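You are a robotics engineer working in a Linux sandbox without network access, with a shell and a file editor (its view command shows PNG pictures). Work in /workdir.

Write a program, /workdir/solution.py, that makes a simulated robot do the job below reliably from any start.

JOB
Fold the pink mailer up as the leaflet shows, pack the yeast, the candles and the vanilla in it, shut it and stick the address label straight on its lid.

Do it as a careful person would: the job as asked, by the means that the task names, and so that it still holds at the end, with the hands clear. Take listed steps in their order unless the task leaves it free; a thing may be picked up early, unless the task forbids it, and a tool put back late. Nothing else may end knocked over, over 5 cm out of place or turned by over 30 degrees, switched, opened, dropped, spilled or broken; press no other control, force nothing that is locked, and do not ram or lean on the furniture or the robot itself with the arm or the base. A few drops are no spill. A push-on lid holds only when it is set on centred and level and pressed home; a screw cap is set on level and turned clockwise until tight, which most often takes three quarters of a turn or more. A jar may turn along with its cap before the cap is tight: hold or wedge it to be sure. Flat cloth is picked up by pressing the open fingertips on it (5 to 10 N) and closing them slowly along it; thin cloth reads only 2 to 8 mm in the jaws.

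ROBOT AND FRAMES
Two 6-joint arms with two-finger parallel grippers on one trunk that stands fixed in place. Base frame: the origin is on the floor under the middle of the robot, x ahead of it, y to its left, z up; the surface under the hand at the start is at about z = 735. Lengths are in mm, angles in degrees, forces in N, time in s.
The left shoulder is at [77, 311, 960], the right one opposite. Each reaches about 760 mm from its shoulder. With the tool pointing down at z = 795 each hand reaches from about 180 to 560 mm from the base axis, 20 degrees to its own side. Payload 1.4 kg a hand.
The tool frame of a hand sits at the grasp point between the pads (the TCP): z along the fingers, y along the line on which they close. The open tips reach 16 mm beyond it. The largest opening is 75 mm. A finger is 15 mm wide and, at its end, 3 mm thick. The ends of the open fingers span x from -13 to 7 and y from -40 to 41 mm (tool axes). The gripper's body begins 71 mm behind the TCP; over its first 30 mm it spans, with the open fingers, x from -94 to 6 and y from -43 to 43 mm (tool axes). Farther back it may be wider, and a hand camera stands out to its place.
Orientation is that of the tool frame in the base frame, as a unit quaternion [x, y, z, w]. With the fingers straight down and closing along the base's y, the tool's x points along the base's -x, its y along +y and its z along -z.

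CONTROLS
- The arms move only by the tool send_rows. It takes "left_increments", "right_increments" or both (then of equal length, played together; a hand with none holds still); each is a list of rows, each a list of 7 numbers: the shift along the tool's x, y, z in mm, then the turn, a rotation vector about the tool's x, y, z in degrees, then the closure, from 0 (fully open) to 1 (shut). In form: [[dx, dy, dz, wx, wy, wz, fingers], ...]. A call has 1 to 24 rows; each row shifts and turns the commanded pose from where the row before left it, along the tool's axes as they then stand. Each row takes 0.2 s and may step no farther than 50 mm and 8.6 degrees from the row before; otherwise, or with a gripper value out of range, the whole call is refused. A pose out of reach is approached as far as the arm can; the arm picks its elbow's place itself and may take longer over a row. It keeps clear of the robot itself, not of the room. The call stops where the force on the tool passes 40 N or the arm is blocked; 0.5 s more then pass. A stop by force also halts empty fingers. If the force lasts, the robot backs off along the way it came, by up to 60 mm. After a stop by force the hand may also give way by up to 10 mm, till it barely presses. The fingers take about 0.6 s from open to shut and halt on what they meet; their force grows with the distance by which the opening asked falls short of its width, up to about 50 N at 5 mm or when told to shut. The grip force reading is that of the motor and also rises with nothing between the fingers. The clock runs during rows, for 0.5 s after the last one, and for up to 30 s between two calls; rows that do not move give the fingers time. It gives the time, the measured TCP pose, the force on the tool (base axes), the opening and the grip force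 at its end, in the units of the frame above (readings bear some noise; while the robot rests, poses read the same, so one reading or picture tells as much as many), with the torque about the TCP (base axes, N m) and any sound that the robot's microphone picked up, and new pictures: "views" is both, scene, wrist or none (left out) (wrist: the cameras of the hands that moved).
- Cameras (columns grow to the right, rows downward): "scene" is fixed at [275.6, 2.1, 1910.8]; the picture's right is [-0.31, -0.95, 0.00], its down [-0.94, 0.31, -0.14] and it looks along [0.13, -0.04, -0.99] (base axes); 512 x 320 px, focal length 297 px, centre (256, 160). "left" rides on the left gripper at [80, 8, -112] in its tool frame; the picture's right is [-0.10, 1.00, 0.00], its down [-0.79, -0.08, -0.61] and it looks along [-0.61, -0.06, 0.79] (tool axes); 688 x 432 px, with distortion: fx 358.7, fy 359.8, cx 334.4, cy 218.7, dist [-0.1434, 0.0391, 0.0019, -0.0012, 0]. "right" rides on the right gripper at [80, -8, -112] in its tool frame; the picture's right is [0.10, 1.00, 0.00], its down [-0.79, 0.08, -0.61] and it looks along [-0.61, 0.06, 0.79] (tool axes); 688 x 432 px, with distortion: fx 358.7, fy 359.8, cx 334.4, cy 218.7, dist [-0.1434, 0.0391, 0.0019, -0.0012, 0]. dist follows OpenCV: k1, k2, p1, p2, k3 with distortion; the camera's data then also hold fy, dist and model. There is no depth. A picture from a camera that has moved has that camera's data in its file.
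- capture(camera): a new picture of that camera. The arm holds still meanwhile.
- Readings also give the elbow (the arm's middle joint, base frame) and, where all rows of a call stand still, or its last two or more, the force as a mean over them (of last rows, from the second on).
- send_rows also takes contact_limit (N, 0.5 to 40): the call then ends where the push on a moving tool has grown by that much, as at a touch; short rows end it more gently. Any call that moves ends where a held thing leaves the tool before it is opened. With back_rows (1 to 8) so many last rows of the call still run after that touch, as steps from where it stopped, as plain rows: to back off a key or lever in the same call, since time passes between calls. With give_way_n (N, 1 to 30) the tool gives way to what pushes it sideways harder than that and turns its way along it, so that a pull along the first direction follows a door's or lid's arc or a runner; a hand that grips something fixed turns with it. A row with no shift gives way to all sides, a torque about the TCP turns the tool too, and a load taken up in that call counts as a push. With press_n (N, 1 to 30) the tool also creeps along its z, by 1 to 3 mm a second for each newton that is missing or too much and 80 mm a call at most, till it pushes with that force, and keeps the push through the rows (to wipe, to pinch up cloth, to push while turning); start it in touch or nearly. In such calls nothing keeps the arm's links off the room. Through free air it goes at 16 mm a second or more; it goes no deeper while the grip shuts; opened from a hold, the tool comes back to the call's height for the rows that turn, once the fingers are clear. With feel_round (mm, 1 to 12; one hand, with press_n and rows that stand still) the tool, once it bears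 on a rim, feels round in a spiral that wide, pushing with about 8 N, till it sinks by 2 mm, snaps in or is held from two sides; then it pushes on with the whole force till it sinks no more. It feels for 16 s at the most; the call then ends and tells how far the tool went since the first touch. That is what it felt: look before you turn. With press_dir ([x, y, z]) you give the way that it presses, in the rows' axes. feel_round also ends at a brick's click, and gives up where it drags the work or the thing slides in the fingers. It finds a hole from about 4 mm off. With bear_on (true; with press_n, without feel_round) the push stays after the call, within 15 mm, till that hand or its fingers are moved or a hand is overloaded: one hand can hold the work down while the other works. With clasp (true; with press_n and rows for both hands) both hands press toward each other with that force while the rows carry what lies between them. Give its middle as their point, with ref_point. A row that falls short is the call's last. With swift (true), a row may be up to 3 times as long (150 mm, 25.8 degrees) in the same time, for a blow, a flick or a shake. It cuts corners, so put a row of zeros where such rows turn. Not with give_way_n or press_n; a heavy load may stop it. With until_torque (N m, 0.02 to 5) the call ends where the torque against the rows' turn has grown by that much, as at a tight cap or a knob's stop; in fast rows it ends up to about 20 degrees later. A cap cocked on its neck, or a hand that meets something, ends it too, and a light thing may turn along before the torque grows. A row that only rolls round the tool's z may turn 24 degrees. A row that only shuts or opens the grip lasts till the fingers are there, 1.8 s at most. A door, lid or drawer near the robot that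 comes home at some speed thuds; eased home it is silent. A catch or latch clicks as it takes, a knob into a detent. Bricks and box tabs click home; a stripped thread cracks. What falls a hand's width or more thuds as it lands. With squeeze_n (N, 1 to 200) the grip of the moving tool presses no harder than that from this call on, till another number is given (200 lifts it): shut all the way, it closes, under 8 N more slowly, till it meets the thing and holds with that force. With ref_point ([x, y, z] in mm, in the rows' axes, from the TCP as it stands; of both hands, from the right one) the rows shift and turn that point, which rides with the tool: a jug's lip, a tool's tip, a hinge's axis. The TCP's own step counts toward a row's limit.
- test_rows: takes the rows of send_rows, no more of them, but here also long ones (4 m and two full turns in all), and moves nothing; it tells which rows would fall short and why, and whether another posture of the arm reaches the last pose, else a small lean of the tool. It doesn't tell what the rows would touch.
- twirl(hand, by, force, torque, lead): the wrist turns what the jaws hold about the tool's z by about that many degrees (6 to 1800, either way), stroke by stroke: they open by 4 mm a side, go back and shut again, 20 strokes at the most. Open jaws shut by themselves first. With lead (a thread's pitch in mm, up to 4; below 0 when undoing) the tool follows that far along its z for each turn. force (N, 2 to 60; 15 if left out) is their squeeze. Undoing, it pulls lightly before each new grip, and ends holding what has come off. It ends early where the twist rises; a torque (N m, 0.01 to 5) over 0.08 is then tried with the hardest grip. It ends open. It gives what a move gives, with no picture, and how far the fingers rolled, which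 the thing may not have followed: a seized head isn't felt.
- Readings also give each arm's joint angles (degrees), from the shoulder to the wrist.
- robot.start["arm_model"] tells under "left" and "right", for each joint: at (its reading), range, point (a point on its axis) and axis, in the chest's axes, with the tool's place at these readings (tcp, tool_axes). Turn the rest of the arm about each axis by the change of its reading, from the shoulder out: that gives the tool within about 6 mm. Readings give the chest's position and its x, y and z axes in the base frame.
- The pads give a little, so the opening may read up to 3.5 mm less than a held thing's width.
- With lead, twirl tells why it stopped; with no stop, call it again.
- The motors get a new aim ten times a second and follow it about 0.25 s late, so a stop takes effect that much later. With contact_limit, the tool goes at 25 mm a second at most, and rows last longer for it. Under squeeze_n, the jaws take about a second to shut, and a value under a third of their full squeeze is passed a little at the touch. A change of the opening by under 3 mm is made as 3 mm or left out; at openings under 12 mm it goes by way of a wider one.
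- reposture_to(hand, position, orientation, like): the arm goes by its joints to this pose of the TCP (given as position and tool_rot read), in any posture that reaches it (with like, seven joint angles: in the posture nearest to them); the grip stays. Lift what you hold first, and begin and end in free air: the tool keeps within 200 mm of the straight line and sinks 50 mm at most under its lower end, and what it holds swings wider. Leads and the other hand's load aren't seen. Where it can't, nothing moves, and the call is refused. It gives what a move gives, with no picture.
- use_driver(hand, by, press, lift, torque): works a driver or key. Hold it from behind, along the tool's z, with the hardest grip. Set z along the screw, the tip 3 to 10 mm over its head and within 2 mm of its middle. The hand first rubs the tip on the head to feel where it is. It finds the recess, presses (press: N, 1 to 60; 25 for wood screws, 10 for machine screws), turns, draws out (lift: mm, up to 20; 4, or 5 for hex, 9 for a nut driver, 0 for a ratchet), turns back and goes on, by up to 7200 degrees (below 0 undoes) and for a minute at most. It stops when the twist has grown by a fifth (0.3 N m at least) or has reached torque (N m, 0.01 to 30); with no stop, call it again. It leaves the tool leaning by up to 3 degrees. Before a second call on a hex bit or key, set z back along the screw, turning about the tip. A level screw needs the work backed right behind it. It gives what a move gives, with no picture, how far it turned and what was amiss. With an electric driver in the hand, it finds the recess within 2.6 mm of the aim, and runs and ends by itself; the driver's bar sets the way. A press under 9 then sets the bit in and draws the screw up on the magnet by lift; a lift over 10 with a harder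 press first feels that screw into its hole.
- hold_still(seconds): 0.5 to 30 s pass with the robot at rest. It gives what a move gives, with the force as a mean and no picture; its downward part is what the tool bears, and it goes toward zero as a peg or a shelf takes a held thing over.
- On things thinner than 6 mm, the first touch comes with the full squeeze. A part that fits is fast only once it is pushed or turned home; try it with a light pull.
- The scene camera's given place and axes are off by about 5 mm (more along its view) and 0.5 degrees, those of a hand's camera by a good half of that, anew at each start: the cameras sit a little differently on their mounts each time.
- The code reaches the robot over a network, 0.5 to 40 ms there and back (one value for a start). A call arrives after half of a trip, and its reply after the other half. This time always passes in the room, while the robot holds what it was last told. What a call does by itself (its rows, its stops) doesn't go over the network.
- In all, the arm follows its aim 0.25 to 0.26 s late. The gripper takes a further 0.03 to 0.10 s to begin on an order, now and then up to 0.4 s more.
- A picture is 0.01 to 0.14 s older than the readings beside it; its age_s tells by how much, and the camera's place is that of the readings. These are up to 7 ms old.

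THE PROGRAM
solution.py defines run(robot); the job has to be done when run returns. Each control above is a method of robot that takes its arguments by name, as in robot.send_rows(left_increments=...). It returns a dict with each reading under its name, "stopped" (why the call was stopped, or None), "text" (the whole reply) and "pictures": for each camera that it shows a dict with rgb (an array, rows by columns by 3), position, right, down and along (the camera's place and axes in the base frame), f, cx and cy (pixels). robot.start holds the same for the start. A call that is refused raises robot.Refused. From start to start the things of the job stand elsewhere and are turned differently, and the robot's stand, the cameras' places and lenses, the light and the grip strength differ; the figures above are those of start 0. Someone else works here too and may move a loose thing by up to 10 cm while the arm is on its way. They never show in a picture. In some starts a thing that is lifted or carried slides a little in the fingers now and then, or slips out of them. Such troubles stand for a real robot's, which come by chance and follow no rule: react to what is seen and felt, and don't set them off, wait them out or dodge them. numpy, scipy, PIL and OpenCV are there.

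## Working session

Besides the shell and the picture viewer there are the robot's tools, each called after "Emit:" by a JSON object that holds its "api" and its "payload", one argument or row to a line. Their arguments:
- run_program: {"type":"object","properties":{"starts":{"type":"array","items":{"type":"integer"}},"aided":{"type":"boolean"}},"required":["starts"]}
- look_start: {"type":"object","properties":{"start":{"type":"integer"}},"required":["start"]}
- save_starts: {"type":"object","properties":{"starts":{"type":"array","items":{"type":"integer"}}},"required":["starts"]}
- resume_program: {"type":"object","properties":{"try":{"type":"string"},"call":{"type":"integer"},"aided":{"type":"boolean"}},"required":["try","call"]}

Start 0 reads:
time_s: 0.0
left_position: [341.8, 505.9, 952.3]
left_tool_rot: [-0.002, 1.0, 0.012, 0.002]
left_wrist_force: [-0.1, 0.5, 0.2]
left_torque: [-0.01, 0.01, 0.01]
left_gripper_width: 74.9
left_grasp_force: 0.0
left_joint angles: [-31.9, 24.5, 0.0, 80.9, 73.6, 91.1, -31.6]
left_elbow: [170.0, 368.0, 1200.0]
right_position: [286.2, -177.6, 995.0]
right_tool_rot: [-0.001, 1.0, -0.003, 0.007]
right_wrist_force: [-0.5, -0.1, 0.1]
right_torque: [0.0, 0.01, -0.03]
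right_gripper_width: 74.9
right_grasp_force: 0.1
right_joint angles: [24.7, 4.9, 0.0, 95.9, 78.6, 90.6, 24.7]
right_elbow: [99.1, -282.0, 1223.2]
chest position: [-0.1, 0.0, 960.0]
chest axes: [[1.0, 0.0, 0.0], [0.0, 1.0, 0.0], [0.0, 0.0, 1.0]]
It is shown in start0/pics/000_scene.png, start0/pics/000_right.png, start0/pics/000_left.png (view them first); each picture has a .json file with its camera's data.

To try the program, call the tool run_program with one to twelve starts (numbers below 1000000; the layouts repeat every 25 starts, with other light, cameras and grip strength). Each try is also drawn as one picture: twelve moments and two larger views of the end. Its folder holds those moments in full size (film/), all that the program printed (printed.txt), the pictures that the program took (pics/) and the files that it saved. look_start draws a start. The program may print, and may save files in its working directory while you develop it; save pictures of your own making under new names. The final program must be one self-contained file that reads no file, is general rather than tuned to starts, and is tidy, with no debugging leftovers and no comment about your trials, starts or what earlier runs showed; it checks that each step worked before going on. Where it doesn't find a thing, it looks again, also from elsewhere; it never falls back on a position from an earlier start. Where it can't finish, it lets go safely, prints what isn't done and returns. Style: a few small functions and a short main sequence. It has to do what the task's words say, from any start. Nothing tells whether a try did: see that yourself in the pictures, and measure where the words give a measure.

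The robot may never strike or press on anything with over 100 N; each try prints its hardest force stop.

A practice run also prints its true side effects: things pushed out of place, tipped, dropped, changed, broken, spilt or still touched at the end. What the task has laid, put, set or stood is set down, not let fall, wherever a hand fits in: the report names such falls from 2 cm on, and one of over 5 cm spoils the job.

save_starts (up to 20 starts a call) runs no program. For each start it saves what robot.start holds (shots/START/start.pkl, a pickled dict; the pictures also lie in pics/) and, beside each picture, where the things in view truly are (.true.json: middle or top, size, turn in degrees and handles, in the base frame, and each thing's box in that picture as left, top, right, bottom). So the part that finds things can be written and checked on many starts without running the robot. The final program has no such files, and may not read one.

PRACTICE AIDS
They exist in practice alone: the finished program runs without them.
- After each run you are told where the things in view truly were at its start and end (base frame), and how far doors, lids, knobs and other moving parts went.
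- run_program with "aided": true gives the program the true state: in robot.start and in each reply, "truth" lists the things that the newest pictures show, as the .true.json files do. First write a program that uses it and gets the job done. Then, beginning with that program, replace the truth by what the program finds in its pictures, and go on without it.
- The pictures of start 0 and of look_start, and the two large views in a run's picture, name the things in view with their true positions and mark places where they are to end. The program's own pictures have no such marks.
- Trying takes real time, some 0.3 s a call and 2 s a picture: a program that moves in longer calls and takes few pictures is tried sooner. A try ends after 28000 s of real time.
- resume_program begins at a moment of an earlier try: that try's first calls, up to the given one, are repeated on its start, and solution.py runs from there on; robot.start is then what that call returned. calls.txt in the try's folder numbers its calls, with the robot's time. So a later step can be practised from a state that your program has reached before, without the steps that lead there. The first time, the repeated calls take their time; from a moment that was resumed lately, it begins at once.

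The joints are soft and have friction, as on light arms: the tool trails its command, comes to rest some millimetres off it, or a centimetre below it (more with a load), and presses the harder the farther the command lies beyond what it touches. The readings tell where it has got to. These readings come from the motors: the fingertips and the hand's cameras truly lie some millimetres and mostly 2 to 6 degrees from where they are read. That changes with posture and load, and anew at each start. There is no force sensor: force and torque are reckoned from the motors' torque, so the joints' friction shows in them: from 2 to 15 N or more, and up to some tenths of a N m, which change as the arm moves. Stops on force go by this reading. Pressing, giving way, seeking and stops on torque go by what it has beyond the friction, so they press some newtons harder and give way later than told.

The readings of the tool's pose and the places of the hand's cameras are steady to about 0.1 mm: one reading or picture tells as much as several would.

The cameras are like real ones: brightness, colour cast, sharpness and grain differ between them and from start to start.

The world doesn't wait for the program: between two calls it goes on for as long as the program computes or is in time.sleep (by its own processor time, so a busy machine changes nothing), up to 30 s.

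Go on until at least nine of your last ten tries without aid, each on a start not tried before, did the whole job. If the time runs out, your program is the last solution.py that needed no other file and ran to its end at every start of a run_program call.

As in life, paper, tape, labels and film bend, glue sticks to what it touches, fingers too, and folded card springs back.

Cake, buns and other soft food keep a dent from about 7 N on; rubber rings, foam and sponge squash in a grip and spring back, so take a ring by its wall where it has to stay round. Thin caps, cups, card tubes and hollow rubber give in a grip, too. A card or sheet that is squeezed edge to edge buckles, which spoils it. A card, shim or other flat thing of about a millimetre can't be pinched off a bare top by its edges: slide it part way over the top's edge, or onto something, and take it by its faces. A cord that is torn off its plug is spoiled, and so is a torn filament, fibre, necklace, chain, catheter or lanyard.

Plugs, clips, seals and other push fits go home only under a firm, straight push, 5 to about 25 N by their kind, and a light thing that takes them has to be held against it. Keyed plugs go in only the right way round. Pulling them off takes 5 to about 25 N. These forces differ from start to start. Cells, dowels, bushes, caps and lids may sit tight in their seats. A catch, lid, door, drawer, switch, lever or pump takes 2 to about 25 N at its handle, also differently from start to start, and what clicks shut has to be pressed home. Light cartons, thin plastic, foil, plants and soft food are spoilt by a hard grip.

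```bash
cd /workdir; ls -laR . | head -50; cat start0/pics/*.json; nproc; free -g; python3 -c "import cv2, scipy, numpy; print(cv2.__version__, scipy.__version__, numpy.__version__)"; pip list 2>/dev/null
```

```text
.:
total 16
drwxr-xr-x  4 agent agent 4096 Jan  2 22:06 .
drwxr-xr-x 22 root  root  4096 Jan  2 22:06 ..
drwxr-xr-x  2 agent agent 4096 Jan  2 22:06 pics
drwxr-xr-x  3 agent agent 4096 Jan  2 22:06 start0

./pics:
total 8
drwxr-xr-x 2 agent agent 4096 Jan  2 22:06 .
drwxr-xr-x 4 agent agent 4096 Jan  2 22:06 ..

./start0:
total 12
drwxr-xr-x 3 agent agent 4096 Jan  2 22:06 .
drwxr-xr-x 4 agent agent 4096 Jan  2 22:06 ..
drwxr-xr-x 2 agent agent 4096 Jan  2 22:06 pics

./start0/pics:
total 1116
drwxr-xr-x 2 agent agent   4096 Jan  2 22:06 .
drwxr-xr-x 3 agent agent   4096 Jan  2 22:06 ..
-rw-r--r-- 1 agent agent    274 Jan  1  1970 000_left.json
-rw-r--r-- 1 agent agent 403544 Jan  1  1970 000_left.png
-rw-r--r-- 1 agent agent    276 Jan  1  1970 000_right.json
-rw-r--r-- 1 agent agent 432864 Jan  1  1970 000_right.png
-rw-r--r-- 1 agent agent    195 Jan  1  1970 000_scene.json
-rw-r--r-- 1 agent agent 279758 Jan  1  1970 000_scene.png
{"position": [261.4, 512.0, 1063.9], "right": [0.0944, 0.9952, 0.0243], "down": [0.7851, -0.0894, 0.6128], "along": [0.612, -0.0388, -0.7898], "f": 358.7, "cx": 334.4, "cy": 218.7, "fy": 359.8, "dist": [-0.1434, 0.0391, 0.0019, -0.0012, 0], "model": "radial", "age_s": 0.03}{"position": [204.5, -185.2, 1104.5], "right": [-0.0978, 0.9952, -0.0072], "down": [0.7784, 0.081, 0.6225], "along": [0.6201, 0.0552, -0.7826], "f": 358.7, "cx": 334.4, "cy": 218.7, "fy": 359.8, "dist": [-0.1434, 0.0391, 0.0019, -0.0012, 0], "model": "radial", "age_s": 0.036}{"position": [275.6, 2.1, 1910.8], "right": [-0.3108, -0.9505, 0.0], "down": [-0.9411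, 0.3077, -0.1404], "along": [0.1335, -0.0436, -0.9901], "f": 297.4, "cx": 256.0, "cy": 160.0, "age_s": 0.025}2
               total        used        free      shared  buff/cache   available
Mem:               3           0           3           0           0           3
Swap:              0           0           0
4.12.0 1.16.1 2.3.5
```

View /workdir/start0/pics/000_scene.png

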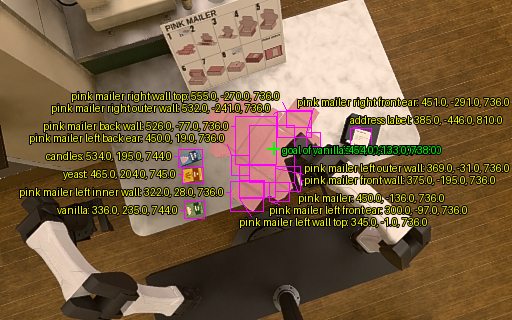

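View /workdir/start0/pics/000_right.png

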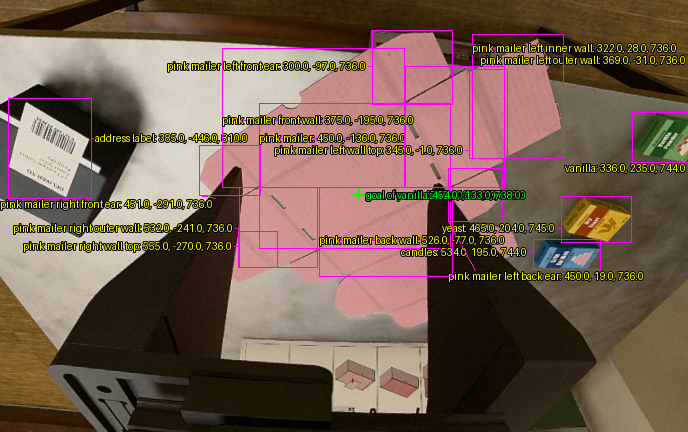

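View /workdir/start0/pics/000_left.png

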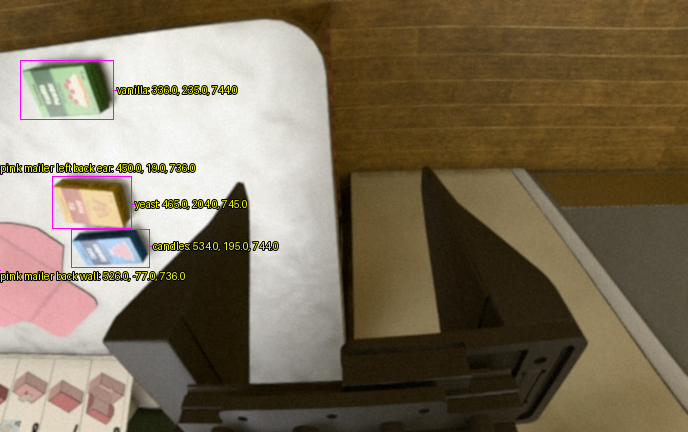

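Emit:
{"api": "save_starts", "payload": {
  "starts": [0,1,2,3,4,5,6,7,8,9,10,11,12,13,14,15,16,17,18,19]
}}

```text
shots/0: start.pkl, pics/000_scene.true.json, pics/000_right.true.json, pics/000_left.true.json
shots/1: start.pkl, pics/000_scene.true.json, pics/000_right.true.json, pics/000_left.true.json
shots/2: start.pkl, pics/000_scene.true.json, pics/000_right.true.json, pics/000_left.true.json
shots/3: start.pkl, pics/000_scene.true.json, pics/000_right.true.json, pics/000_left.true.json
shots/4: start.pkl, pics/000_scene.true.json, pics/000_right.true.json, pics/000_left.true.json
shots/5: start.pkl, pics/000_scene.true.json, pics/000_right.true.json, pics/000_left.true.json
shots/6: start.pkl, pics/000_scene.true.json, pics/000_right.true.json, pics/000_left.true.json
shots/7: start.pkl, pics/000_scene.true.json, pics/000_right.true.json, pics/000_left.true.json
shots/8: start.pkl, pics/000_scene.true.json, pics/000_right.true.json, pics/000_left.true.json
shots/9: start.pkl, pics/000_scene.true.json, pics/000_right.true.json, pics/000_left.true.json
shots/10: start.pkl, pics/000_scene.true.json, pics/000_right.true.json, pics/000_left.true.json
shots/11: start.pkl, pics/000_scene.true.json, pics/000_right.true.json, pics/000_left.true.json
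shots/12: start.pkl, pics/000_scene.true.json, pics/000_right.true.json, pics/000_left.true.json
shots/13: start.pkl, pics/000_scene.true.json, pics/000_right.true.json, pics/000_left.true.json
shots/14: start.pkl, pics/000_scene.true.json, pics/000_right.true.json, pics/000_left.true.json
shots/15: start.pkl, pics/000_scene.true.json, pics/000_right.true.json, pics/000_left.true.json
shots/16: start.pkl, pics/000_scene.true.json, pics/000_right.true.json, pics/000_left.true.json
shots/17: start.pkl, pics/000_scene.true.json, pics/000_right.true.json, pics/000_left.true.json
shots/18: start.pkl, pics/000_scene.true.json, pics/000_right.true.json, pics/000_left.true.json
shots/19: start.pkl, pics/000_scene.true.json, pics/000_right.true.json, pics/000_left.true.json
```

Emit:
{"api": "look_start", "payload": {
  "start": 1
}}

```text
time_s: 0.0
left_position: [292.5, 160.2, 993.6]
left_tool_rot: [0.0, 1.0, -0.009, 0.002]
left_wrist_force: [-0.8, 0.5, -0.5]
left_torque: [-0.02, 0.0, -0.01]
left_gripper_width: 75.0
left_grasp_force: 0.1
left_joint angles: [26.4, 7.6, 0.0, 93.3, 78.4, 89.2, 26.4]
left_elbow: [108.9, 274.8, 1222.1]
right_position: [271.1, -448.5, 999.5]
right_tool_rot: [0.001, 1.0, -0.004, -0.003]
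right_wrist_force: [0.7, -0.1, -0.8]
right_torque: [-0.02, 0.02, -0.01]
right_gripper_width: 75.0
right_grasp_force: 0.1
right_joint angles: [-30.0, 5.2, 0.0, 94.8, 80.1, 90.4, -29.9]
right_elbow: [98.1, -321.9, 1223.0]
chest position: [0.1, -0.0, 959.9]
chest axes: [[1.0, 0.0, 0.0], [0.0, 1.0, 0.0], [0.0, 0.0, 1.0]]
pictures: runs/002_start1/pics/000_scene.png, runs/002_start1/pics/000_right.png, runs/002_start1/pics/000_left.png
```

```bash
cd /workdir; ls shots/0 shots/0/pics; python3 -c "
import json
for c in ['scene','right','left']:
    d=json.load(open(f'shots/0/pics/000_{c}.true.json'))
    print(c, type(d))
    for x in (d if isinstance(d,list) else d.items()): print('  ',x)
"
python3 -c "
import pickle
d=pickle.load(open('shots/0/start.pkl','rb'))
for k,v in d.items():
    if k=='pictures':
        for c,p in v.items(): print(c,{a:(b if a!='rgb' else b.shape) for a,b in p.items()})
    else: print(k,repr(v))
"
```

```text
shots/0:
pics
start.pkl

shots/0/pics:
000_left.json
000_left.png
000_left.true.json
000_right.json
000_right.png
000_right.true.json
000_scene.json
000_scene.png
000_scene.true.json
scene <class 'dict'>
   ('time_s', 0.0)
   ('things', [{'name': 'pink mailer', 'centre': [450.0, -136.0, 736.0], 'size': [196.0, 123.0, 3.0], 'yaw': -52.0, 'tilt': 0, 'foot_top_z': [735.0, 738.0], 'box': [249, 125, 294, 182]}, {'name': 'yeast', 'centre': [465.0, 204.0, 745.0], 'size': [50.0, 75.0, 20.0], 'yaw': 171.0, 'tilt': 0, 'foot_top_z': [735.0, 755.0], 'box': [182, 167, 203, 183]}, {'name': 'pink mailer inside', 'top': [454.0, -133.0, 738.0], 'size': [152.0, 96.0], 'yaw': -52.0}, {'name': 'candles', 'centre': [534.0, 195.0, 744.0], 'size': [42.0, 85.0, 18.0], 'yaw': -178.0, 'tilt': 0, 'foot_top_z': [735.0, 753.0], 'box': [178, 149, 202, 167]}, {'name': 'vanilla',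 'centre': [336.0, 235.0, 744.0], 'size': [46.0, 66.0, 18.0], 'yaw': 178.0, 'tilt': 0, 'foot_top_z': [735.0, 753.0], 'box': [184, 201, 204, 218]}, {'name': 'address label', 'centre': [385.0, -446.0, 810.0], 'size': [60.0, 85.0, 0.0], 'yaw': -125.0, 'tilt': 0, 'foot_top_z': [809.0, 811.0], 'box': [350, 128, 371, 154]}, {'name': 'pink mailer left front ear', 'centre': [300.0, -97.0, 736.0], 'handles': [[290.0, -78.0, 736.0]], 'moves': 'turns', 'axis': [0.79, 0.61, 0.0], 'pivot': [316.0, -120.0, 736.0], 'now': -0.0, 'shut_open': [90.0, 0.0], 'box': [269, 182, 289, 201]}, {'name': 'pink mailer front wall', 'centre': [375.0, -195.0, 736.0], 'moves': 'turns', 'axis': [-0.61, 0.79, 0.0], 'pivot': [402.0, -173.0, 736.0], 'now': 0.0, 'shut_open': [90.0, 0.0], 'box': [275, 166, 300, 191]}, {'name': 'pink mailer left outer wall', 'centre': [369.0, -31.0, 736.0], 'moves': 'turns', 'axis': [0.79, 0.61, 0.0], 'pivot': [390.0, -58.0, 736.0], 'now': 0.0, 'shut_open': [90.0, 0.0], 'box': [239, 165, 275, 197]}, {'name': 'pink mailer left wall top', 'centre': [345.0, -1.0, 736.0], 'moves': 'turns', 'axis': [0.79, 0.61, 0.0], 'pivot': [347.0, -4.0, 736.0], 'now': 0.0, 'shut_open': [90.0, 0.0], 'box': [239, 180, 264, 198]}, {'name': 'pink mailer right front ear', 'centre': [451.0, -291.0, 736.0], 'handles': [[468.0, -305.0, 736.0]], 'moves': 'turns', 'axis': [-0.79, -0.61, 0.0], 'pivot': [432.0, -270.0, 736.0], 'now': -0.0, 'shut_open': [90.0, 0.0], 'box': [306, 132, 320, 146]}, {'name': 'pink mailer left inner wall', 'centre': [322.0, 28.0, 736.0], 'handles': [[306.0, 49.0, 736.0]], 'moves': 'turns', 'axis': [0.79, 0.61, 0.0], 'pivot': [343.0, 2.0, 736.0], 'now': 0.0, 'shut_open': [90.0, 0.0], 'box': [230, 181, 263, 211]}, {'name': 'pink mailer right outer wall', 'centre': [532.0, -241.0, 736.0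], 'moves': 'turns', 'axis': [-0.79, -0.61, 0.0], 'pivot': [511.0, -213.0, 736.0], 'now': 0.0, 'shut_open': [90.0, 0.0], 'box': [277, 111, 311, 137]}, {'name': 'pink mailer left back ear', 'centre': [450.0, 19.0, 736.0], 'handles': [[433.0, 34.0, 736.0]], 'moves': 'turns', 'axis': [0.79, 0.61, 0.0], 'pivot': [468.0, -1.0, 736.0], 'now': 0.0, 'shut_open': [90.0, 0.0], 'box': [231, 155, 249, 175]}, {'name': 'pink mailer back wall', 'centre': [526.0, -77.0, 736.0], 'moves': 'turns', 'axis': [0.61, -0.79, 0.0], 'pivot': [499.0, -98.0, 736.0], 'now': -0.0, 'shut_open': [90.0, 0.0], 'box': [235, 116, 276, 164]}, {'name': 'pink mailer right wall top', 'centre': [555.0, -270.0, 736.0], 'moves': 'turns', 'axis': [-0.79, -0.61, 0.0], 'pivot': [553.0, -268.0, 736.0], 'now': 0.0, 'shut_open': [90.0, 0.0], 'box': [286, 110, 311, 127]}])
right <class 'dict'>
   ('time_s', 0.0)
   ('things', [{'name': 'pink mailer', 'centre': [450.0, -136.0, 736.0], 'size': [196.0, 123.0, 3.0], 'yaw': -52.0, 'tilt': 0, 'foot_top_z': [735.0, 738.0], 'box': [259, 103, 450, 248]}, {'name': 'yeast', 'centre': [465.0, 204.0, 745.0], 'size': [50.0, 75.0, 20.0], 'yaw': 171.0, 'tilt': 0, 'foot_top_z': [735.0, 755.0], 'box': [561, 196, 631, 242]}, {'name': 'pink mailer inside', 'top': [454.0, -133.0, 738.0], 'size': [152.0, 96.0], 'yaw': -52.0}, {'name': 'candles', 'centre': [534.0, 195.0, 744.0], 'size': [42.0, 85.0, 18.0], 'yaw': -178.0, 'tilt': 0, 'foot_top_z': [735.0, 753.0], 'box': [533, 239, 600, 269]}, {'name': 'vanilla', 'centre': [336.0, 235.0, 744.0], 'size': [46.0, 66.0, 18.0], 'yaw': 178.0, 'tilt': 0, 'foot_top_z': [735.0, 753.0], 'box': [632, 112, 694, 162]}, {'name': 'address label', 'centre': [385.0, -446.0, 810.0], 'size': [60.0, 85.0, 0.0], 'yaw': -125.0, 'tilt': 0, 'foot_top_z': [809.0, 811.0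], 'box': [8, 98, 91, 198]}, {'name': 'pink mailer left front ear', 'centre': [300.0, -97.0, 736.0], 'handles': [[290.0, -78.0, 736.0]], 'moves': 'turns', 'axis': [0.79, 0.61, 0.0], 'pivot': [316.0, -120.0, 736.0], 'now': -0.0, 'shut_open': [90.0, 0.0], 'box': [372, 30, 452, 104]}, {'name': 'pink mailer front wall', 'centre': [375.0, -195.0, 736.0], 'moves': 'turns', 'axis': [-0.61, 0.79, 0.0], 'pivot': [402.0, -173.0, 736.0], 'now': 0.0, 'shut_open': [90.0, 0.0], 'box': [222, 48, 404, 187]}, {'name': 'pink mailer left outer wall', 'centre': [369.0, -31.0, 736.0], 'moves': 'turns', 'axis': [0.79, 0.61, 0.0], 'pivot': [390.0, -58.0, 736.0], 'now': 0.0, 'shut_open': [90.0, 0.0], 'box': [405, 66, 504, 187]}, {'name': 'pink mailer left wall top', 'centre': [345.0, -1.0, 736.0], 'moves': 'turns', 'axis': [0.79, 0.61, 0.0], 'pivot': [347.0, -4.0, 736.0], 'now': 0.0, 'shut_open': [90.0, 0.0], 'box': [469, 69, 507, 158]}, {'name': 'pink mailer right front ear', 'centre': [451.0, -291.0, 736.0], 'handles': [[468.0, -305.0, 736.0]], 'moves': 'turns', 'axis': [-0.79, -0.61, 0.0], 'pivot': [432.0, -270.0, 736.0], 'now': -0.0, 'shut_open': [90.0, 0.0], 'box': [199, 145, 260, 195]}, {'name': 'pink mailer left inner wall', 'centre': [322.0, 28.0, 736.0], 'handles': [[306.0, 49.0, 736.0]], 'moves': 'turns', 'axis': [0.79, 0.61, 0.0], 'pivot': [343.0, 2.0, 736.0], 'now': 0.0, 'shut_open': [90.0, 0.0], 'box': [472, 34, 563, 158]}, {'name': 'pink mailer right outer wall', 'centre': [532.0, -241.0, 736.0], 'moves': 'turns', 'axis': [-0.79, -0.61, 0.0], 'pivot': [511.0, -213.0, 736.0], 'now': 0.0, 'shut_open': [90.0, 0.0], 'box': [239, 187, 317, 267]}, {'name': 'pink mailer left back ear', 'centre': [450.0, 19.0, 736.0], 'handles': [[433.0, 34.0, 736.0]], 'moves': 'turns', 'axis': [0.79, 0.61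, 0.0], 'pivot': [468.0, -1.0, 736.0], 'now': 0.0, 'shut_open': [90.0, 0.0], 'box': [448, 168, 502, 221]}, {'name': 'pink mailer back wall', 'centre': [526.0, -77.0, 736.0], 'moves': 'turns', 'axis': [0.61, -0.79, 0.0], 'pivot': [499.0, -98.0, 736.0], 'now': -0.0, 'shut_open': [90.0, 0.0], 'box': [319, 187, 452, 276]}, {'name': 'pink mailer right wall top', 'centre': [555.0, -270.0, 736.0], 'moves': 'turns', 'axis': [-0.79, -0.61, 0.0], 'pivot': [553.0, -268.0, 736.0], 'now': 0.0, 'shut_open': [90.0, 0.0], 'box': [238, 231, 277, 267]}])
left <class 'dict'>
   ('time_s', 0.0)
   ('things', [{'name': 'pink mailer', 'centre': [450.0, -136.0, 736.0], 'size': [196.0, 123.0, 3.0], 'yaw': -52.0, 'tilt': 0, 'foot_top_z': [735.0, 738.0]}, {'name': 'yeast', 'centre': [465.0, 204.0, 745.0], 'size': [50.0, 75.0, 20.0], 'yaw': 171.0, 'tilt': 0, 'foot_top_z': [735.0, 755.0], 'box': [52, 176, 131, 228]}, {'name': 'pink mailer inside', 'top': [454.0, -133.0, 738.0], 'size': [152.0, 96.0], 'yaw': -52.0}, {'name': 'candles', 'centre': [534.0, 195.0, 744.0], 'size': [42.0, 85.0, 18.0], 'yaw': -178.0, 'tilt': 0, 'foot_top_z': [735.0, 753.0], 'box': [71, 229, 149, 267]}, {'name': 'vanilla', 'centre': [336.0, 235.0, 744.0], 'size': [46.0, 66.0, 18.0], 'yaw': 178.0, 'tilt': 0, 'foot_top_z': [735.0, 753.0], 'box': [20, 60, 113, 119]}, {'name': 'address label', 'centre': [385.0, -446.0, 810.0], 'size': [60.0, 85.0, 0.0], 'yaw': -125.0, 'tilt': 0, 'foot_top_z': [809.0, 811.0]}, {'name': 'pink mailer left front ear', 'centre': [300.0, -97.0, 736.0], 'handles': [[290.0, -78.0, 736.0]], 'moves': 'turns', 'axis': [0.79, 0.61, 0.0], 'pivot': [316.0, -120.0, 736.0], 'now': -0.0, 'shut_open': [90.0, 0.0]}, {'name': 'pink mailer front wall', 'centre': [375.0, -195.0, 736.0], 'moves': 'turns', 'axis': [-0.61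, 0.79, 0.0], 'pivot': [402.0, -173.0, 736.0], 'now': 0.0, 'shut_open': [90.0, 0.0]}, {'name': 'pink mailer left outer wall', 'centre': [369.0, -31.0, 736.0], 'moves': 'turns', 'axis': [0.79, 0.61, 0.0], 'pivot': [390.0, -58.0, 736.0], 'now': 0.0, 'shut_open': [90.0, 0.0]}, {'name': 'pink mailer left wall top', 'centre': [345.0, -1.0, 736.0], 'moves': 'turns', 'axis': [0.79, 0.61, 0.0], 'pivot': [347.0, -4.0, 736.0], 'now': 0.0, 'shut_open': [90.0, 0.0]}, {'name': 'pink mailer right front ear', 'centre': [451.0, -291.0, 736.0], 'handles': [[468.0, -305.0, 736.0]], 'moves': 'turns', 'axis': [-0.79, -0.61, 0.0], 'pivot': [432.0, -270.0, 736.0], 'now': -0.0, 'shut_open': [90.0, 0.0]}, {'name': 'pink mailer left inner wall', 'centre': [322.0, 28.0, 736.0], 'handles': [[306.0, 49.0, 736.0]], 'moves': 'turns', 'axis': [0.79, 0.61, 0.0], 'pivot': [343.0, 2.0, 736.0], 'now': 0.0, 'shut_open': [90.0, 0.0]}, {'name': 'pink mailer right outer wall', 'centre': [532.0, -241.0, 736.0], 'moves': 'turns', 'axis': [-0.79, -0.61, 0.0], 'pivot': [511.0, -213.0, 736.0], 'now': 0.0, 'shut_open': [90.0, 0.0]}, {'name': 'pink mailer left back ear', 'centre': [450.0, 19.0, 736.0], 'handles': [[433.0, 34.0, 736.0]], 'moves': 'turns', 'axis': [0.79, 0.61, 0.0], 'pivot': [468.0, -1.0, 736.0], 'now': 0.0, 'shut_open': [90.0, 0.0], 'box': [-30, 180, -7, 224]}, {'name': 'pink mailer back wall', 'centre': [526.0, -77.0, 736.0], 'moves': 'turns', 'axis': [0.61, -0.79, 0.0], 'pivot': [499.0, -98.0, 736.0], 'now': -0.0, 'shut_open': [90.0, 0.0], 'box': [-29, 214, -10, 256]}, {'name': 'pink mailer right wall top', 'centre': [555.0, -270.0, 736.0], 'moves': 'turns', 'axis': [-0.79, -0.61, 0.0], 'pivot': [553.0, -268.0, 736.0], 'now': 0.0, 'shut_open': [90.0, 0.0]}])
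stopped None
text 'time_s: 0.0\nleft_position: [341.8, 505.9, 952.3]\nleft_tool_rot: [-0.002, 1.0, 0.012, 0.002]\nleft_wrist_force: [-0.1, 0.5, 0.2]\nleft_torque: [-0.01, 0.01, 0.01]\nleft_gripper_width: 74.9\nleft_grasp_force: 0.0\nleft_joint angles: [-31.9, 24.5, 0.0, 80.9, 73.6, 91.1, -31.6]\nleft_elbow: [170.0, 368.0, 1200.0]\nright_position: [286.2, -177.6, 995.0]\nright_tool_rot: [-0.001, 1.0, -0.003, 0.007]\nright_wrist_force: [-0.5, -0.1, 0.1]\nright_torque: [0.0, 0.01, -0.03]\nright_gripper_width: 74.9\nright_grasp_force: 0.1\nright_joint angles: [24.7, 4.9, 0.0, 95.9, 78.6, 90.6, 24.7]\nright_elbow: [99.1, -282.0, 1223.2]\nchest position: [-0.1, 0.0, 960.0]\nchest axes: [[1.0, 0.0, 0.0], [0.0, 1.0, 0.0], [0.0, 0.0, 1.0]]'
time_s 0.0
left_position [341.8, 505.9, 952.3]
left_tool_rot [-0.002, 1.0, 0.012, 0.002]
left_wrist_force [-0.1, 0.5, 0.2]
left_torque [-0.01, 0.01, 0.01]
left_gripper_width 74.9
left_grasp_force 0.0
left_joint angles [-31.9, 24.5, 0.0, 80.9, 73.6, 91.1, -31.6]
left_elbow [170.0, 368.0, 1200.0]
right_position [286.2, -177.6, 995.0]
right_tool_rot [-0.001, 1.0, -0.003, 0.007]
right_wrist_force [-0.5, -0.1, 0.1]
right_torque [0.0, 0.01, -0.03]
right_gripper_width 74.9
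right_grasp_force 0.1
right_joint angles [24.7, 4.9, 0.0, 95.9, 78.6, 90.6, 24.7]
right_elbow [99.1, -282.0, 1223.2]
chest position [-0.1, 0.0, 960.0]
chest axes [[1.0, 0.0, 0.0], [0.0, 1.0, 0.0], [0.0, 0.0, 1.0]]
scene {'position': array([ 275.6,    2.1, 1910.8]), 'right': array([-0.3108, -0.9505,  0.    ]), 'down': array([-0.9411,  0.3077, -0.1404]), 'along': array([ 0.1335, -0.0436, -0.9901]), 'f': 297.4, 'cx': 256.0, 'cy': 160.0, 'age_s': 0.025, 'rgb': (320, 512, 3)}
right {'position': array([ 204.5, -185.2, 1104.5]), 'right': array([-0.0978,  0.9952, -0.0072]), 'down': array([0.7784, 0.081 , 0.6225]), 'along': array([ 0.6201,  0.0552, -0.7826]), 'f': 358.7, 'cx': 334.4, 'cy': 218.7, 'fy': 359.8, 'dist': array([-0.1434,  0.0391,  0.0019, -0.0012,  0.    ]), 'model': 'radial', 'age_s': 0.036, 'rgb': (432, 688, 3)}
left {'position': array([ 261.4,  512. , 1063.9]), 'right': array([0.0944, 0.9952, 0.0243]), 'down': array([ 0.7851, -0.0894,  0.6128]), 'along': array([ 0.612 , -0.0388, -0.7898]), 'f': 358.7, 'cx': 334.4, 'cy': 218.7, 'fy': 359.8, 'dist': array([-0.1434,  0.0391,  0.0019, -0.0012,  0.    ]), 'model': 'radial', 'age_s': 0.03, 'rgb': (432, 688, 3)}
arm_model {'left': {'at': [-31.85, 24.52, 0.0, 80.94, 73.65, 91.09, -31.64], 'range': [[-148.0, 173.0], [-88.0, 118.0], [0.0, 0.0], [2.0, 175.0], [-88.0, 88.0], [2.0, 178.0], [-118.0, 118.0]], 'point': [[60.0, 300.0, -40.9], [77.0, 310.5, 0.0], [77.0, 310.5, 0.0], [170.1, 368.4, 240.2], [384.2, 501.4, 232.7], [418.7, 522.9, 159.3], [385.3, 502.9, 123.4]], 'axis': [[0.0, 0.0, -1.0], [-0.5277, 0.8494, 0.0], [0.0, 0.0, 0.0], [-0.5277, 0.8494, 0.0], [-0.5277, 0.8494, 0.0], [0.8493, 0.5277, 0.0156], [-0.0032, -0.0244, 0.9997]], 'slides': [False, False, False, False, False, False, False], 'tcp': [341.7, 505.9, -7.7], 'tool_axes':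 [[-1.0, -0.0039, -0.0033], [-0.0039, 0.9997, 0.0244], [0.0032, 0.0244, -0.9997]]}, 'right': {'at': [24.74, 4.88, 0.0, 95.93, 78.62, 90.64, 24.67], 'range': [[-148.0, 173.0], [-88.0, 118.0], [0.0, 0.0], [2.0, 175.0], [-88.0, 88.0], [2.0, 178.0], [-118.0, 118.0]], 'point': [[60.0, -300.0, -40.9], [78.2, -291.6, 0.0], [78.2, -291.6, 0.0], [98.6, -282.2, 263.0], [327.4, -176.8, 276.0], [363.9, -160.0, 202.4], [328.5, -176.7, 166.7]], 'axis': [[0.0, 0.0, 1.0], [-0.4185, 0.9082, 0.0], [0.0, 0.0, 0.0], [-0.4185, 0.9082, 0.0], [-0.4185, 0.9082, 0.0], [-0.9082, -0.4185, -0.0099], [0.0136, -0.006, -0.9999]], 'slides': [False, False, False, False, False, False, False], 'tcp': [286.3, -177.5, 35.1], 'tool_axes': [[-0.9999, -0.0011, -0.0136], [-0.001, 1.0, -0.006], [0.0136, -0.006, -0.9999]]}}
```

```bash
cd /workdir; mkdir -p tmp; python3 -c "
import cv2, numpy as np
for g in range(2):
    ims=[cv2.imread(f'shots/{i}/pics/000_scene.png') for i in range(g*9,g*9+9)]
    cv2.imwrite(f'tmp/sc{g}.png',np.vstack([np.hstack(ims[r*3:r*3+3]) for r in range(3)]))
im=cv2.imread('shots/0/pics/000_scene.png')
cv2.imwrite('tmp/s0.png',cv2.resize(im[0:260,120:420],None,fx=4,fy=4,interpolation=cv2.INTER_CUBIC))
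"
```

```text
(no output)
```

View /workdir/tmp/sc0.png

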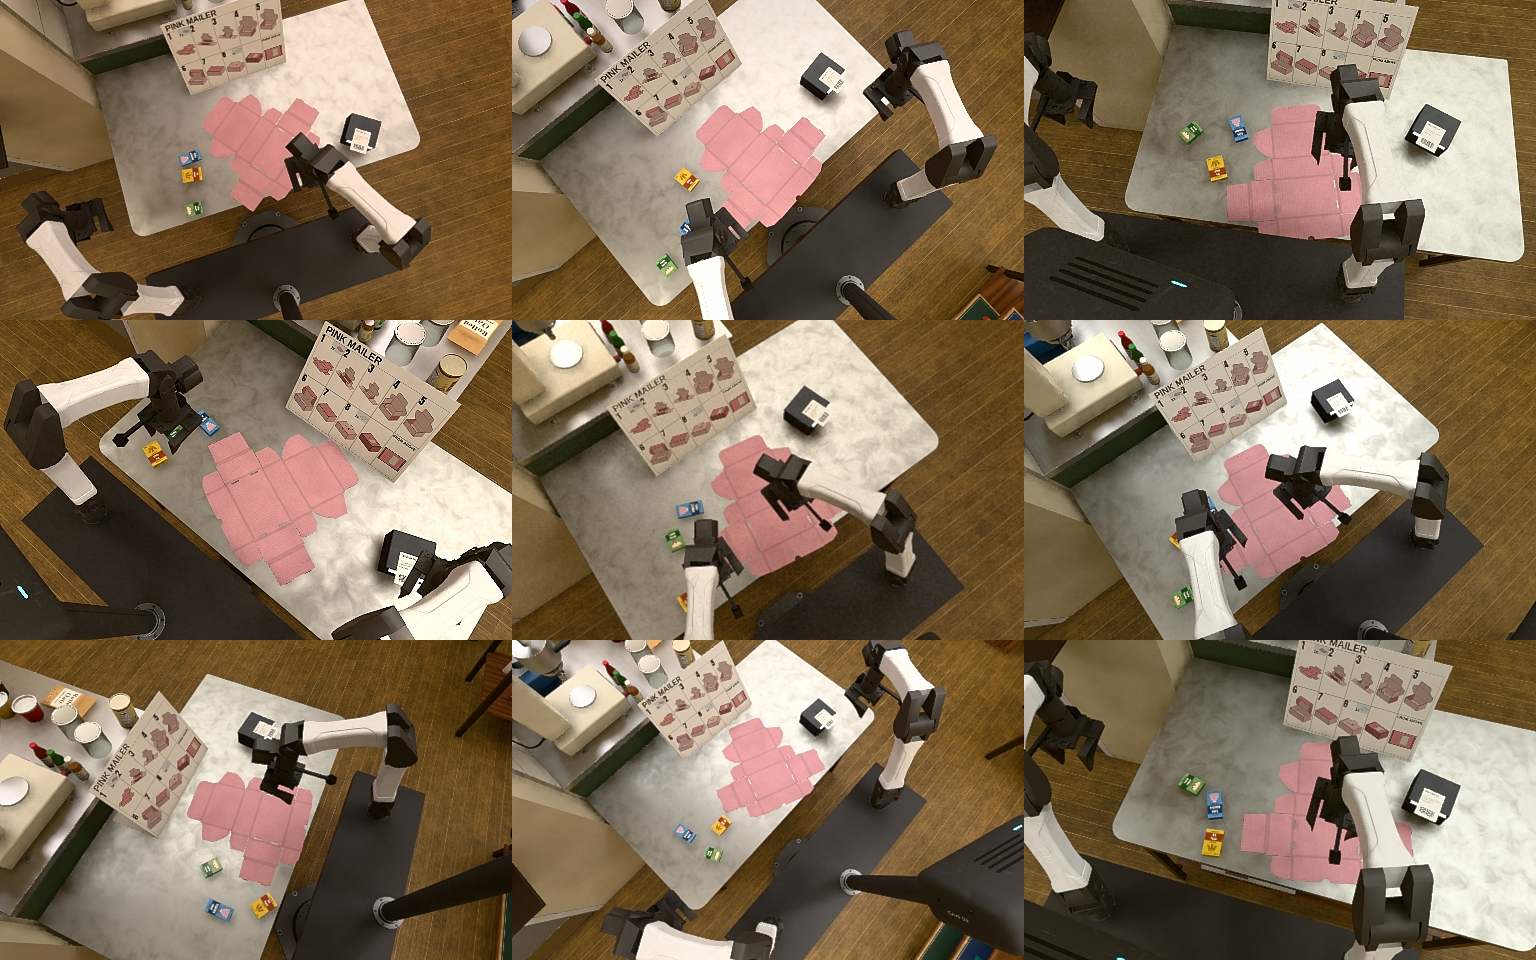

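View /workdir/tmp/s0.png

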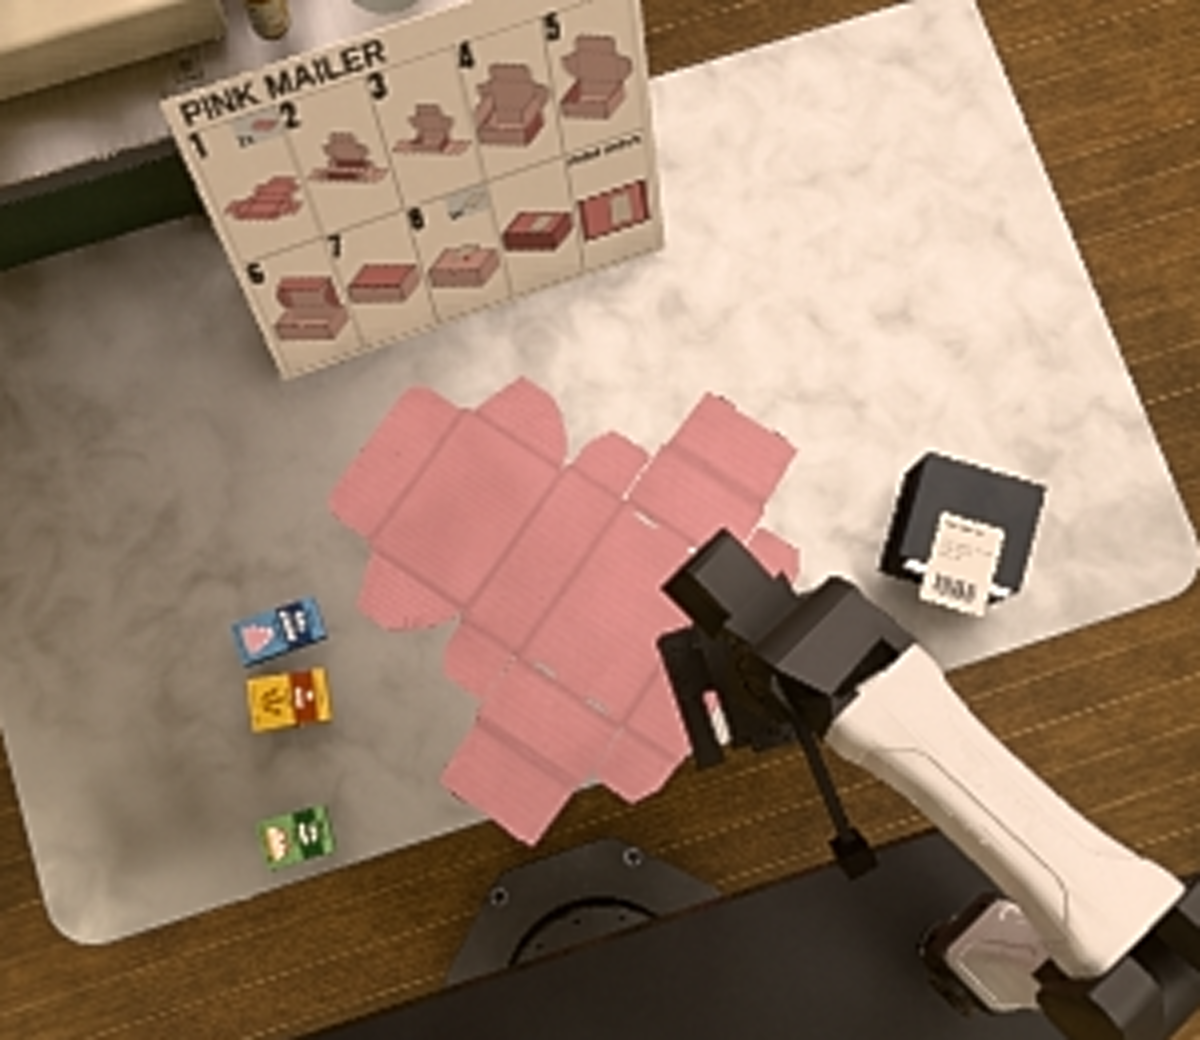

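```bash
cd /workdir; cat > tmp/tab.py <<'E'
import json,pickle,sys,glob,os
for i in sorted(int(os.path.basename(p)) for p in glob.glob('shots/*')):
    T={}
    for c in ['scene','right','left']:
        for t in json.load(open(f'shots/{i}/pics/000_{c}.true.json'))['things']: T[t['name']]=t
    s=pickle.load(open(f'shots/{i}/start.pkl','rb'))
    def f(n):
        t=T.get(n)
        if not t: return 'none'
        return '(%d,%d,%d y%d %s)'%(*t['centre'],t['yaw'],'x'.join('%d'%v for v in t['size']))
    print(i,f('pink mailer'),'Y',f('yeast'),'C',f('candles'),'V',f('vanilla'),'L',f('address label'), T['pink mailer inside']['size'])
    other=[n for n in T if not n.startswith('pink') and n not in('yeast','candles','vanilla','address label')]
    if other: print(other)
E
python3 tmp/tab.py
```

```text
0 (450,-136,736 y-52 196x123x3) Y (465,204,745 y171 50x75x20) C (534,195,744 y-178 42x85x18) V (336,235,744 y178 46x66x18) L (385,-446,810 y-125 60x85x0) [152.0, 96.0]
1 (391,-69,736 y-83 196x123x3) Y (578,170,745 y99 50x75x20) C (449,262,744 y11 42x85x18) V (396,413,744 y-90 46x66x18) L (490,-453,810 y-80 60x85x0) [152.0, 96.0]
['label feeder']
2 (309,-169,736 y-77 196x123x3) Y (358,117,745 y114 50x75x20) C (503,75,744 y116 42x85x18) V (468,225,744 y-129 46x66x18) L (524,-518,810 y-114 60x85x0) [152.0, 96.0]
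3 (382,5,736 y-113 196x123x3) Y (298,354,745 y163 50x75x20) C (481,305,744 y-7 42x85x18) V (388,366,744 y167 46x66x18) L (472,-430,810 y-69 60x85x0) [152.0, 96.0]
['label feeder']
4 (399,-134,736 y-99 196x123x3) Y (363,223,745 y1 50x75x20) C (603,79,744 y158 42x85x18) V (546,172,744 y-99 46x66x18) L (614,-447,810 y-73 60x85x0) [152.0, 96.0]
5 (363,-24,736 y-100 196x123x3) Y (548,262,745 y13 50x75x20) C (566,140,744 y83 42x85x18) V (385,369,744 y170 46x66x18) L (566,-453,810 y-100 60x85x0) [152.0, 96.0]
6 (383,-192,736 y-83 196x123x3) Y (295,108,745 y147 50x75x20) C (421,176,744 y-90 42x85x18) V (507,62,744 y-38 46x66x18) L (539,-505,810 y-95 60x85x0) [152.0, 96.0]
7 (452,-126,736 y-113 196x123x3) Y (469,168,745 y-178 50x75x20) C (558,294,744 y99 42x85x18) V (409,275,744 y-66 46x66x18) L (447,-478,810 y-94 60x85x0) [152.0, 96.0]
['label feeder']
8 (411,-176,736 y-78 196x123x3) Y (304,128,745 y-82 50x75x20) C (416,163,744 y112 42x85x18) V (461,253,744 y-14 46x66x18) L (552,-428,810 y-102 60x85x0) [152.0, 96.0]
9 (382,-182,736 y-76 196x123x3) Y (300,159,745 y-30 50x75x20) C (451,85,744 y-122 42x85x18) V (473,313,744 y-58 46x66x18) L (469,-546,810 y-69 60x85x0) [152.0, 96.0]
10 (457,-227,736 y28 196x123x3) Y (320,173,745 y-141 50x75x20) C (419,194,744 y1 42x85x18) V (576,197,744 y154 46x66x18) L (385,-492,810 y-118 60x85x0) [152.0, 96.0]
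11 (397,-89,736 y-116 196x123x3) Y (420,229,745 y170 50x75x20) C (587,216,744 y68 42x85x18) V (386,410,744 y-99 46x66x18) L (536,-382,810 y-97 60x85x0) [152.0, 96.0]
['label feeder']
12 (447,-50,736 y119 196x123x3) Y (507,299,745 y-166 50x75x20) C (430,240,744 y-8 42x85x18) V (379,360,744 y115 46x66x18) L (318,-480,810 y-104 60x85x0) [152.0, 96.0]
['label feeder']
13 (372,-216,736 y-63 196x123x3) Y (324,123,745 y178 50x75x20) C (503,85,744 y140 42x85x18) V (411,217,744 y141 46x66x18) L (526,-568,810 y-94 60x85x0) [152.0, 96.0]
14 (420,-182,736 y-102 196x123x3) Y (336,168,745 y-173 50x75x20) C (621,150,744 y-17 42x85x18) V (368,313,744 y-98 46x66x18) L (408,-504,810 y-72 60x85x0) [152.0, 96.0]
15 (435,-192,736 y-109 196x123x3) Y (372,35,745 y122 50x75x20) C (534,110,744 y-85 42x85x18) V (481,240,744 y100 46x66x18) L (518,-521,810 y-88 60x85x0) [152.0, 96.0]
16 (423,-97,736 y-66 196x123x3) Y (325,271,745 y148 50x75x20) C (470,403,744 y-42 42x85x18) V (480,281,744 y-64 46x66x18) L (447,-411,810 y-126 60x85x0) [152.0, 96.0]
['label feeder']
17 (386,-38,736 y-91 196x123x3) Y (507,184,745 y140 50x75x20) C (479,285,744 y82 42x85x18) V (474,392,744 y102 46x66x18) L (432,-404,810 y-98 60x85x0) [152.0, 96.0]
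['label feeder']
18 (317,-53,736 y-97 196x123x3) Y (418,411,745 y-24 50x75x20) C (462,224,744 y106 42x85x18) V (319,394,744 y-59 46x66x18) L (466,-380,810 y-80 60x85x0) [152.0, 96.0]
19 (394,-218,736 y-94 196x123x3) Y (445,95,745 y78 50x75x20) C (570,93,744 y107 42x85x18) V (394,261,744 y-10 46x66x18) L (608,-491,810 y-68 60x85x0) [152.0, 96.0]
```

Emit:
{"api": "save_starts", "payload": {
  "starts": [20,21,22,23,24]
}}

```text
shots/20: start.pkl, pics/000_scene.true.json, pics/000_right.true.json, pics/000_left.true.json
shots/21: start.pkl, pics/000_scene.true.json, pics/000_right.true.json, pics/000_left.true.json
shots/22: start.pkl, pics/000_scene.true.json, pics/000_right.true.json, pics/000_left.true.json
shots/23: start.pkl, pics/000_scene.true.json, pics/000_right.true.json, pics/000_left.true.json
shots/24: start.pkl, pics/000_scene.true.json, pics/000_right.true.json, pics/000_left.true.json
```

```bash
cd /workdir; python3 tmp/tab.py | tail -8; python3 - <<'E'
import cv2, numpy as np, json
def rect(i,res=2.0):
    im=cv2.imread(f'shots/{i}/pics/000_scene.png'); c=json.load(open(f'shots/{i}/pics/000_scene.json'))
    xs=np.arange(950,100,-res); ys=np.arange(600,-750,-res)
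    X,Y=np.meshgrid(xs,ys,indexing='ij')
    P=np.stack([X,Y,np.full_like(X,736.)],-1)-np.array(c['position'])
    z=P@np.array(c['along']); u=c['cx']+c['f']*(P@np.array(c['right']))/z; v=c['cy']+c['f']*(P@np.array(c['down']))/z
    o=cv2.remap(im,u.astype('f4'),v.astype('f4'),cv2.INTER_CUBIC)
    cv2.putText(o,str(i),(5,25),0,0.8,(0,255,255),2)
    return o
ims=[rect(i,3.4) for i in range(25)]
cv2.imwrite('tmp/all.png',np.vstack([np.hstack(ims[r*5:r*5+5]) for r in range(5)]))
E
python3 -c "
import json
print([t for t in json.load(open('/workdir/shots/1/pics/000_scene.true.json'))['things'] if 'feeder' in t['name']])"; python3 -c "
import json,glob
names={}
for f in glob.glob('/workdir/shots/*/pics/*.true.json'):
    for t in json.load(open(f))['things']: names.setdefault(t['name'],t)
for n,t in names.items(): print(n, t if 'feeder' in n else '')
"
```

```text
['label feeder']
18 (317,-53,736 y-97 196x123x3) Y (418,411,745 y-24 50x75x20) C (462,224,744 y106 42x85x18) V (319,394,744 y-59 46x66x18) L (466,-380,810 y-80 60x85x0) [152.0, 96.0]
19 (394,-218,736 y-94 196x123x3) Y (445,95,745 y78 50x75x20) C (570,93,744 y107 42x85x18) V (394,261,744 y-10 46x66x18) L (608,-491,810 y-68 60x85x0) [152.0, 96.0]
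20 (342,-192,736 y-112 196x123x3) Y (298,50,745 y-136 50x75x20) C (451,266,744 y44 42x85x18) V (283,217,744 y24 46x66x18) L (473,-581,810 y-92 60x85x0) [152.0, 96.0]
21 (421,-56,736 y-98 196x123x3) Y (366,287,745 y-111 50x75x20) C (562,166,744 y-168 42x85x18) V (502,378,744 y163 46x66x18) L (392,-428,810 y-68 60x85x0) [152.0, 96.0]
22 (303,-134,736 y-104 196x123x3) Y (331,208,745 y154 50x75x20) C (554,47,744 y-40 42x85x18) V (438,194,744 y15 46x66x18) L (448,-524,810 y-112 60x85x0) [152.0, 96.0]
23 (410,-183,736 y-104 196x123x3) Y (331,130,745 y25 50x75x20) C (594,62,744 y-138 42x85x18) V (476,150,744 y-73 46x66x18) L (566,-504,810 y-70 60x85x0) [152.0, 96.0]
24 (341,-194,736 y-97 196x123x3) Y (484,104,745 y-133 50x75x20) C (503,339,744 y47 42x85x18) V (477,223,744 y-43 46x66x18) L (464,-554,810 y-53 60x85x0) [152.0, 96.0]
[{'name': 'label feeder', 'centre': [530.0, -446.0, 772.0], 'size': [120.0, 118.0, 75.0], 'yaw': -80.0, 'tilt': 0, 'foot_top_z': [735.0, 810.0], 'box': [288, 52, 334, 101]}]
pink mailer 
yeast 
pink mailer inside 
candles 
vanilla 
address label 
label feeder {'name': 'label feeder', 'centre': [509.0, -416.0, 772.0], 'size': [120.0, 118.0, 75.0], 'yaw': -69.0, 'tilt': 0, 'foot_top_z': [735.0, 810.0], 'box': [377, 209, 437, 264]}
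pink mailer left front ear 
pink mailer left inner wall 
pink mailer left wall top 
pink mailer left outer wall 
pink mailer front wall 
pink mailer right inner wall 
pink mailer left back ear 
pink mailer right wall top 
pink mailer right back ear 
pink mailer right outer wall 
pink mailer right front ear 
pink mailer back wall 
pink mailer right lid wing 
pink mailer left lid wing 
pink mailer lid 
```

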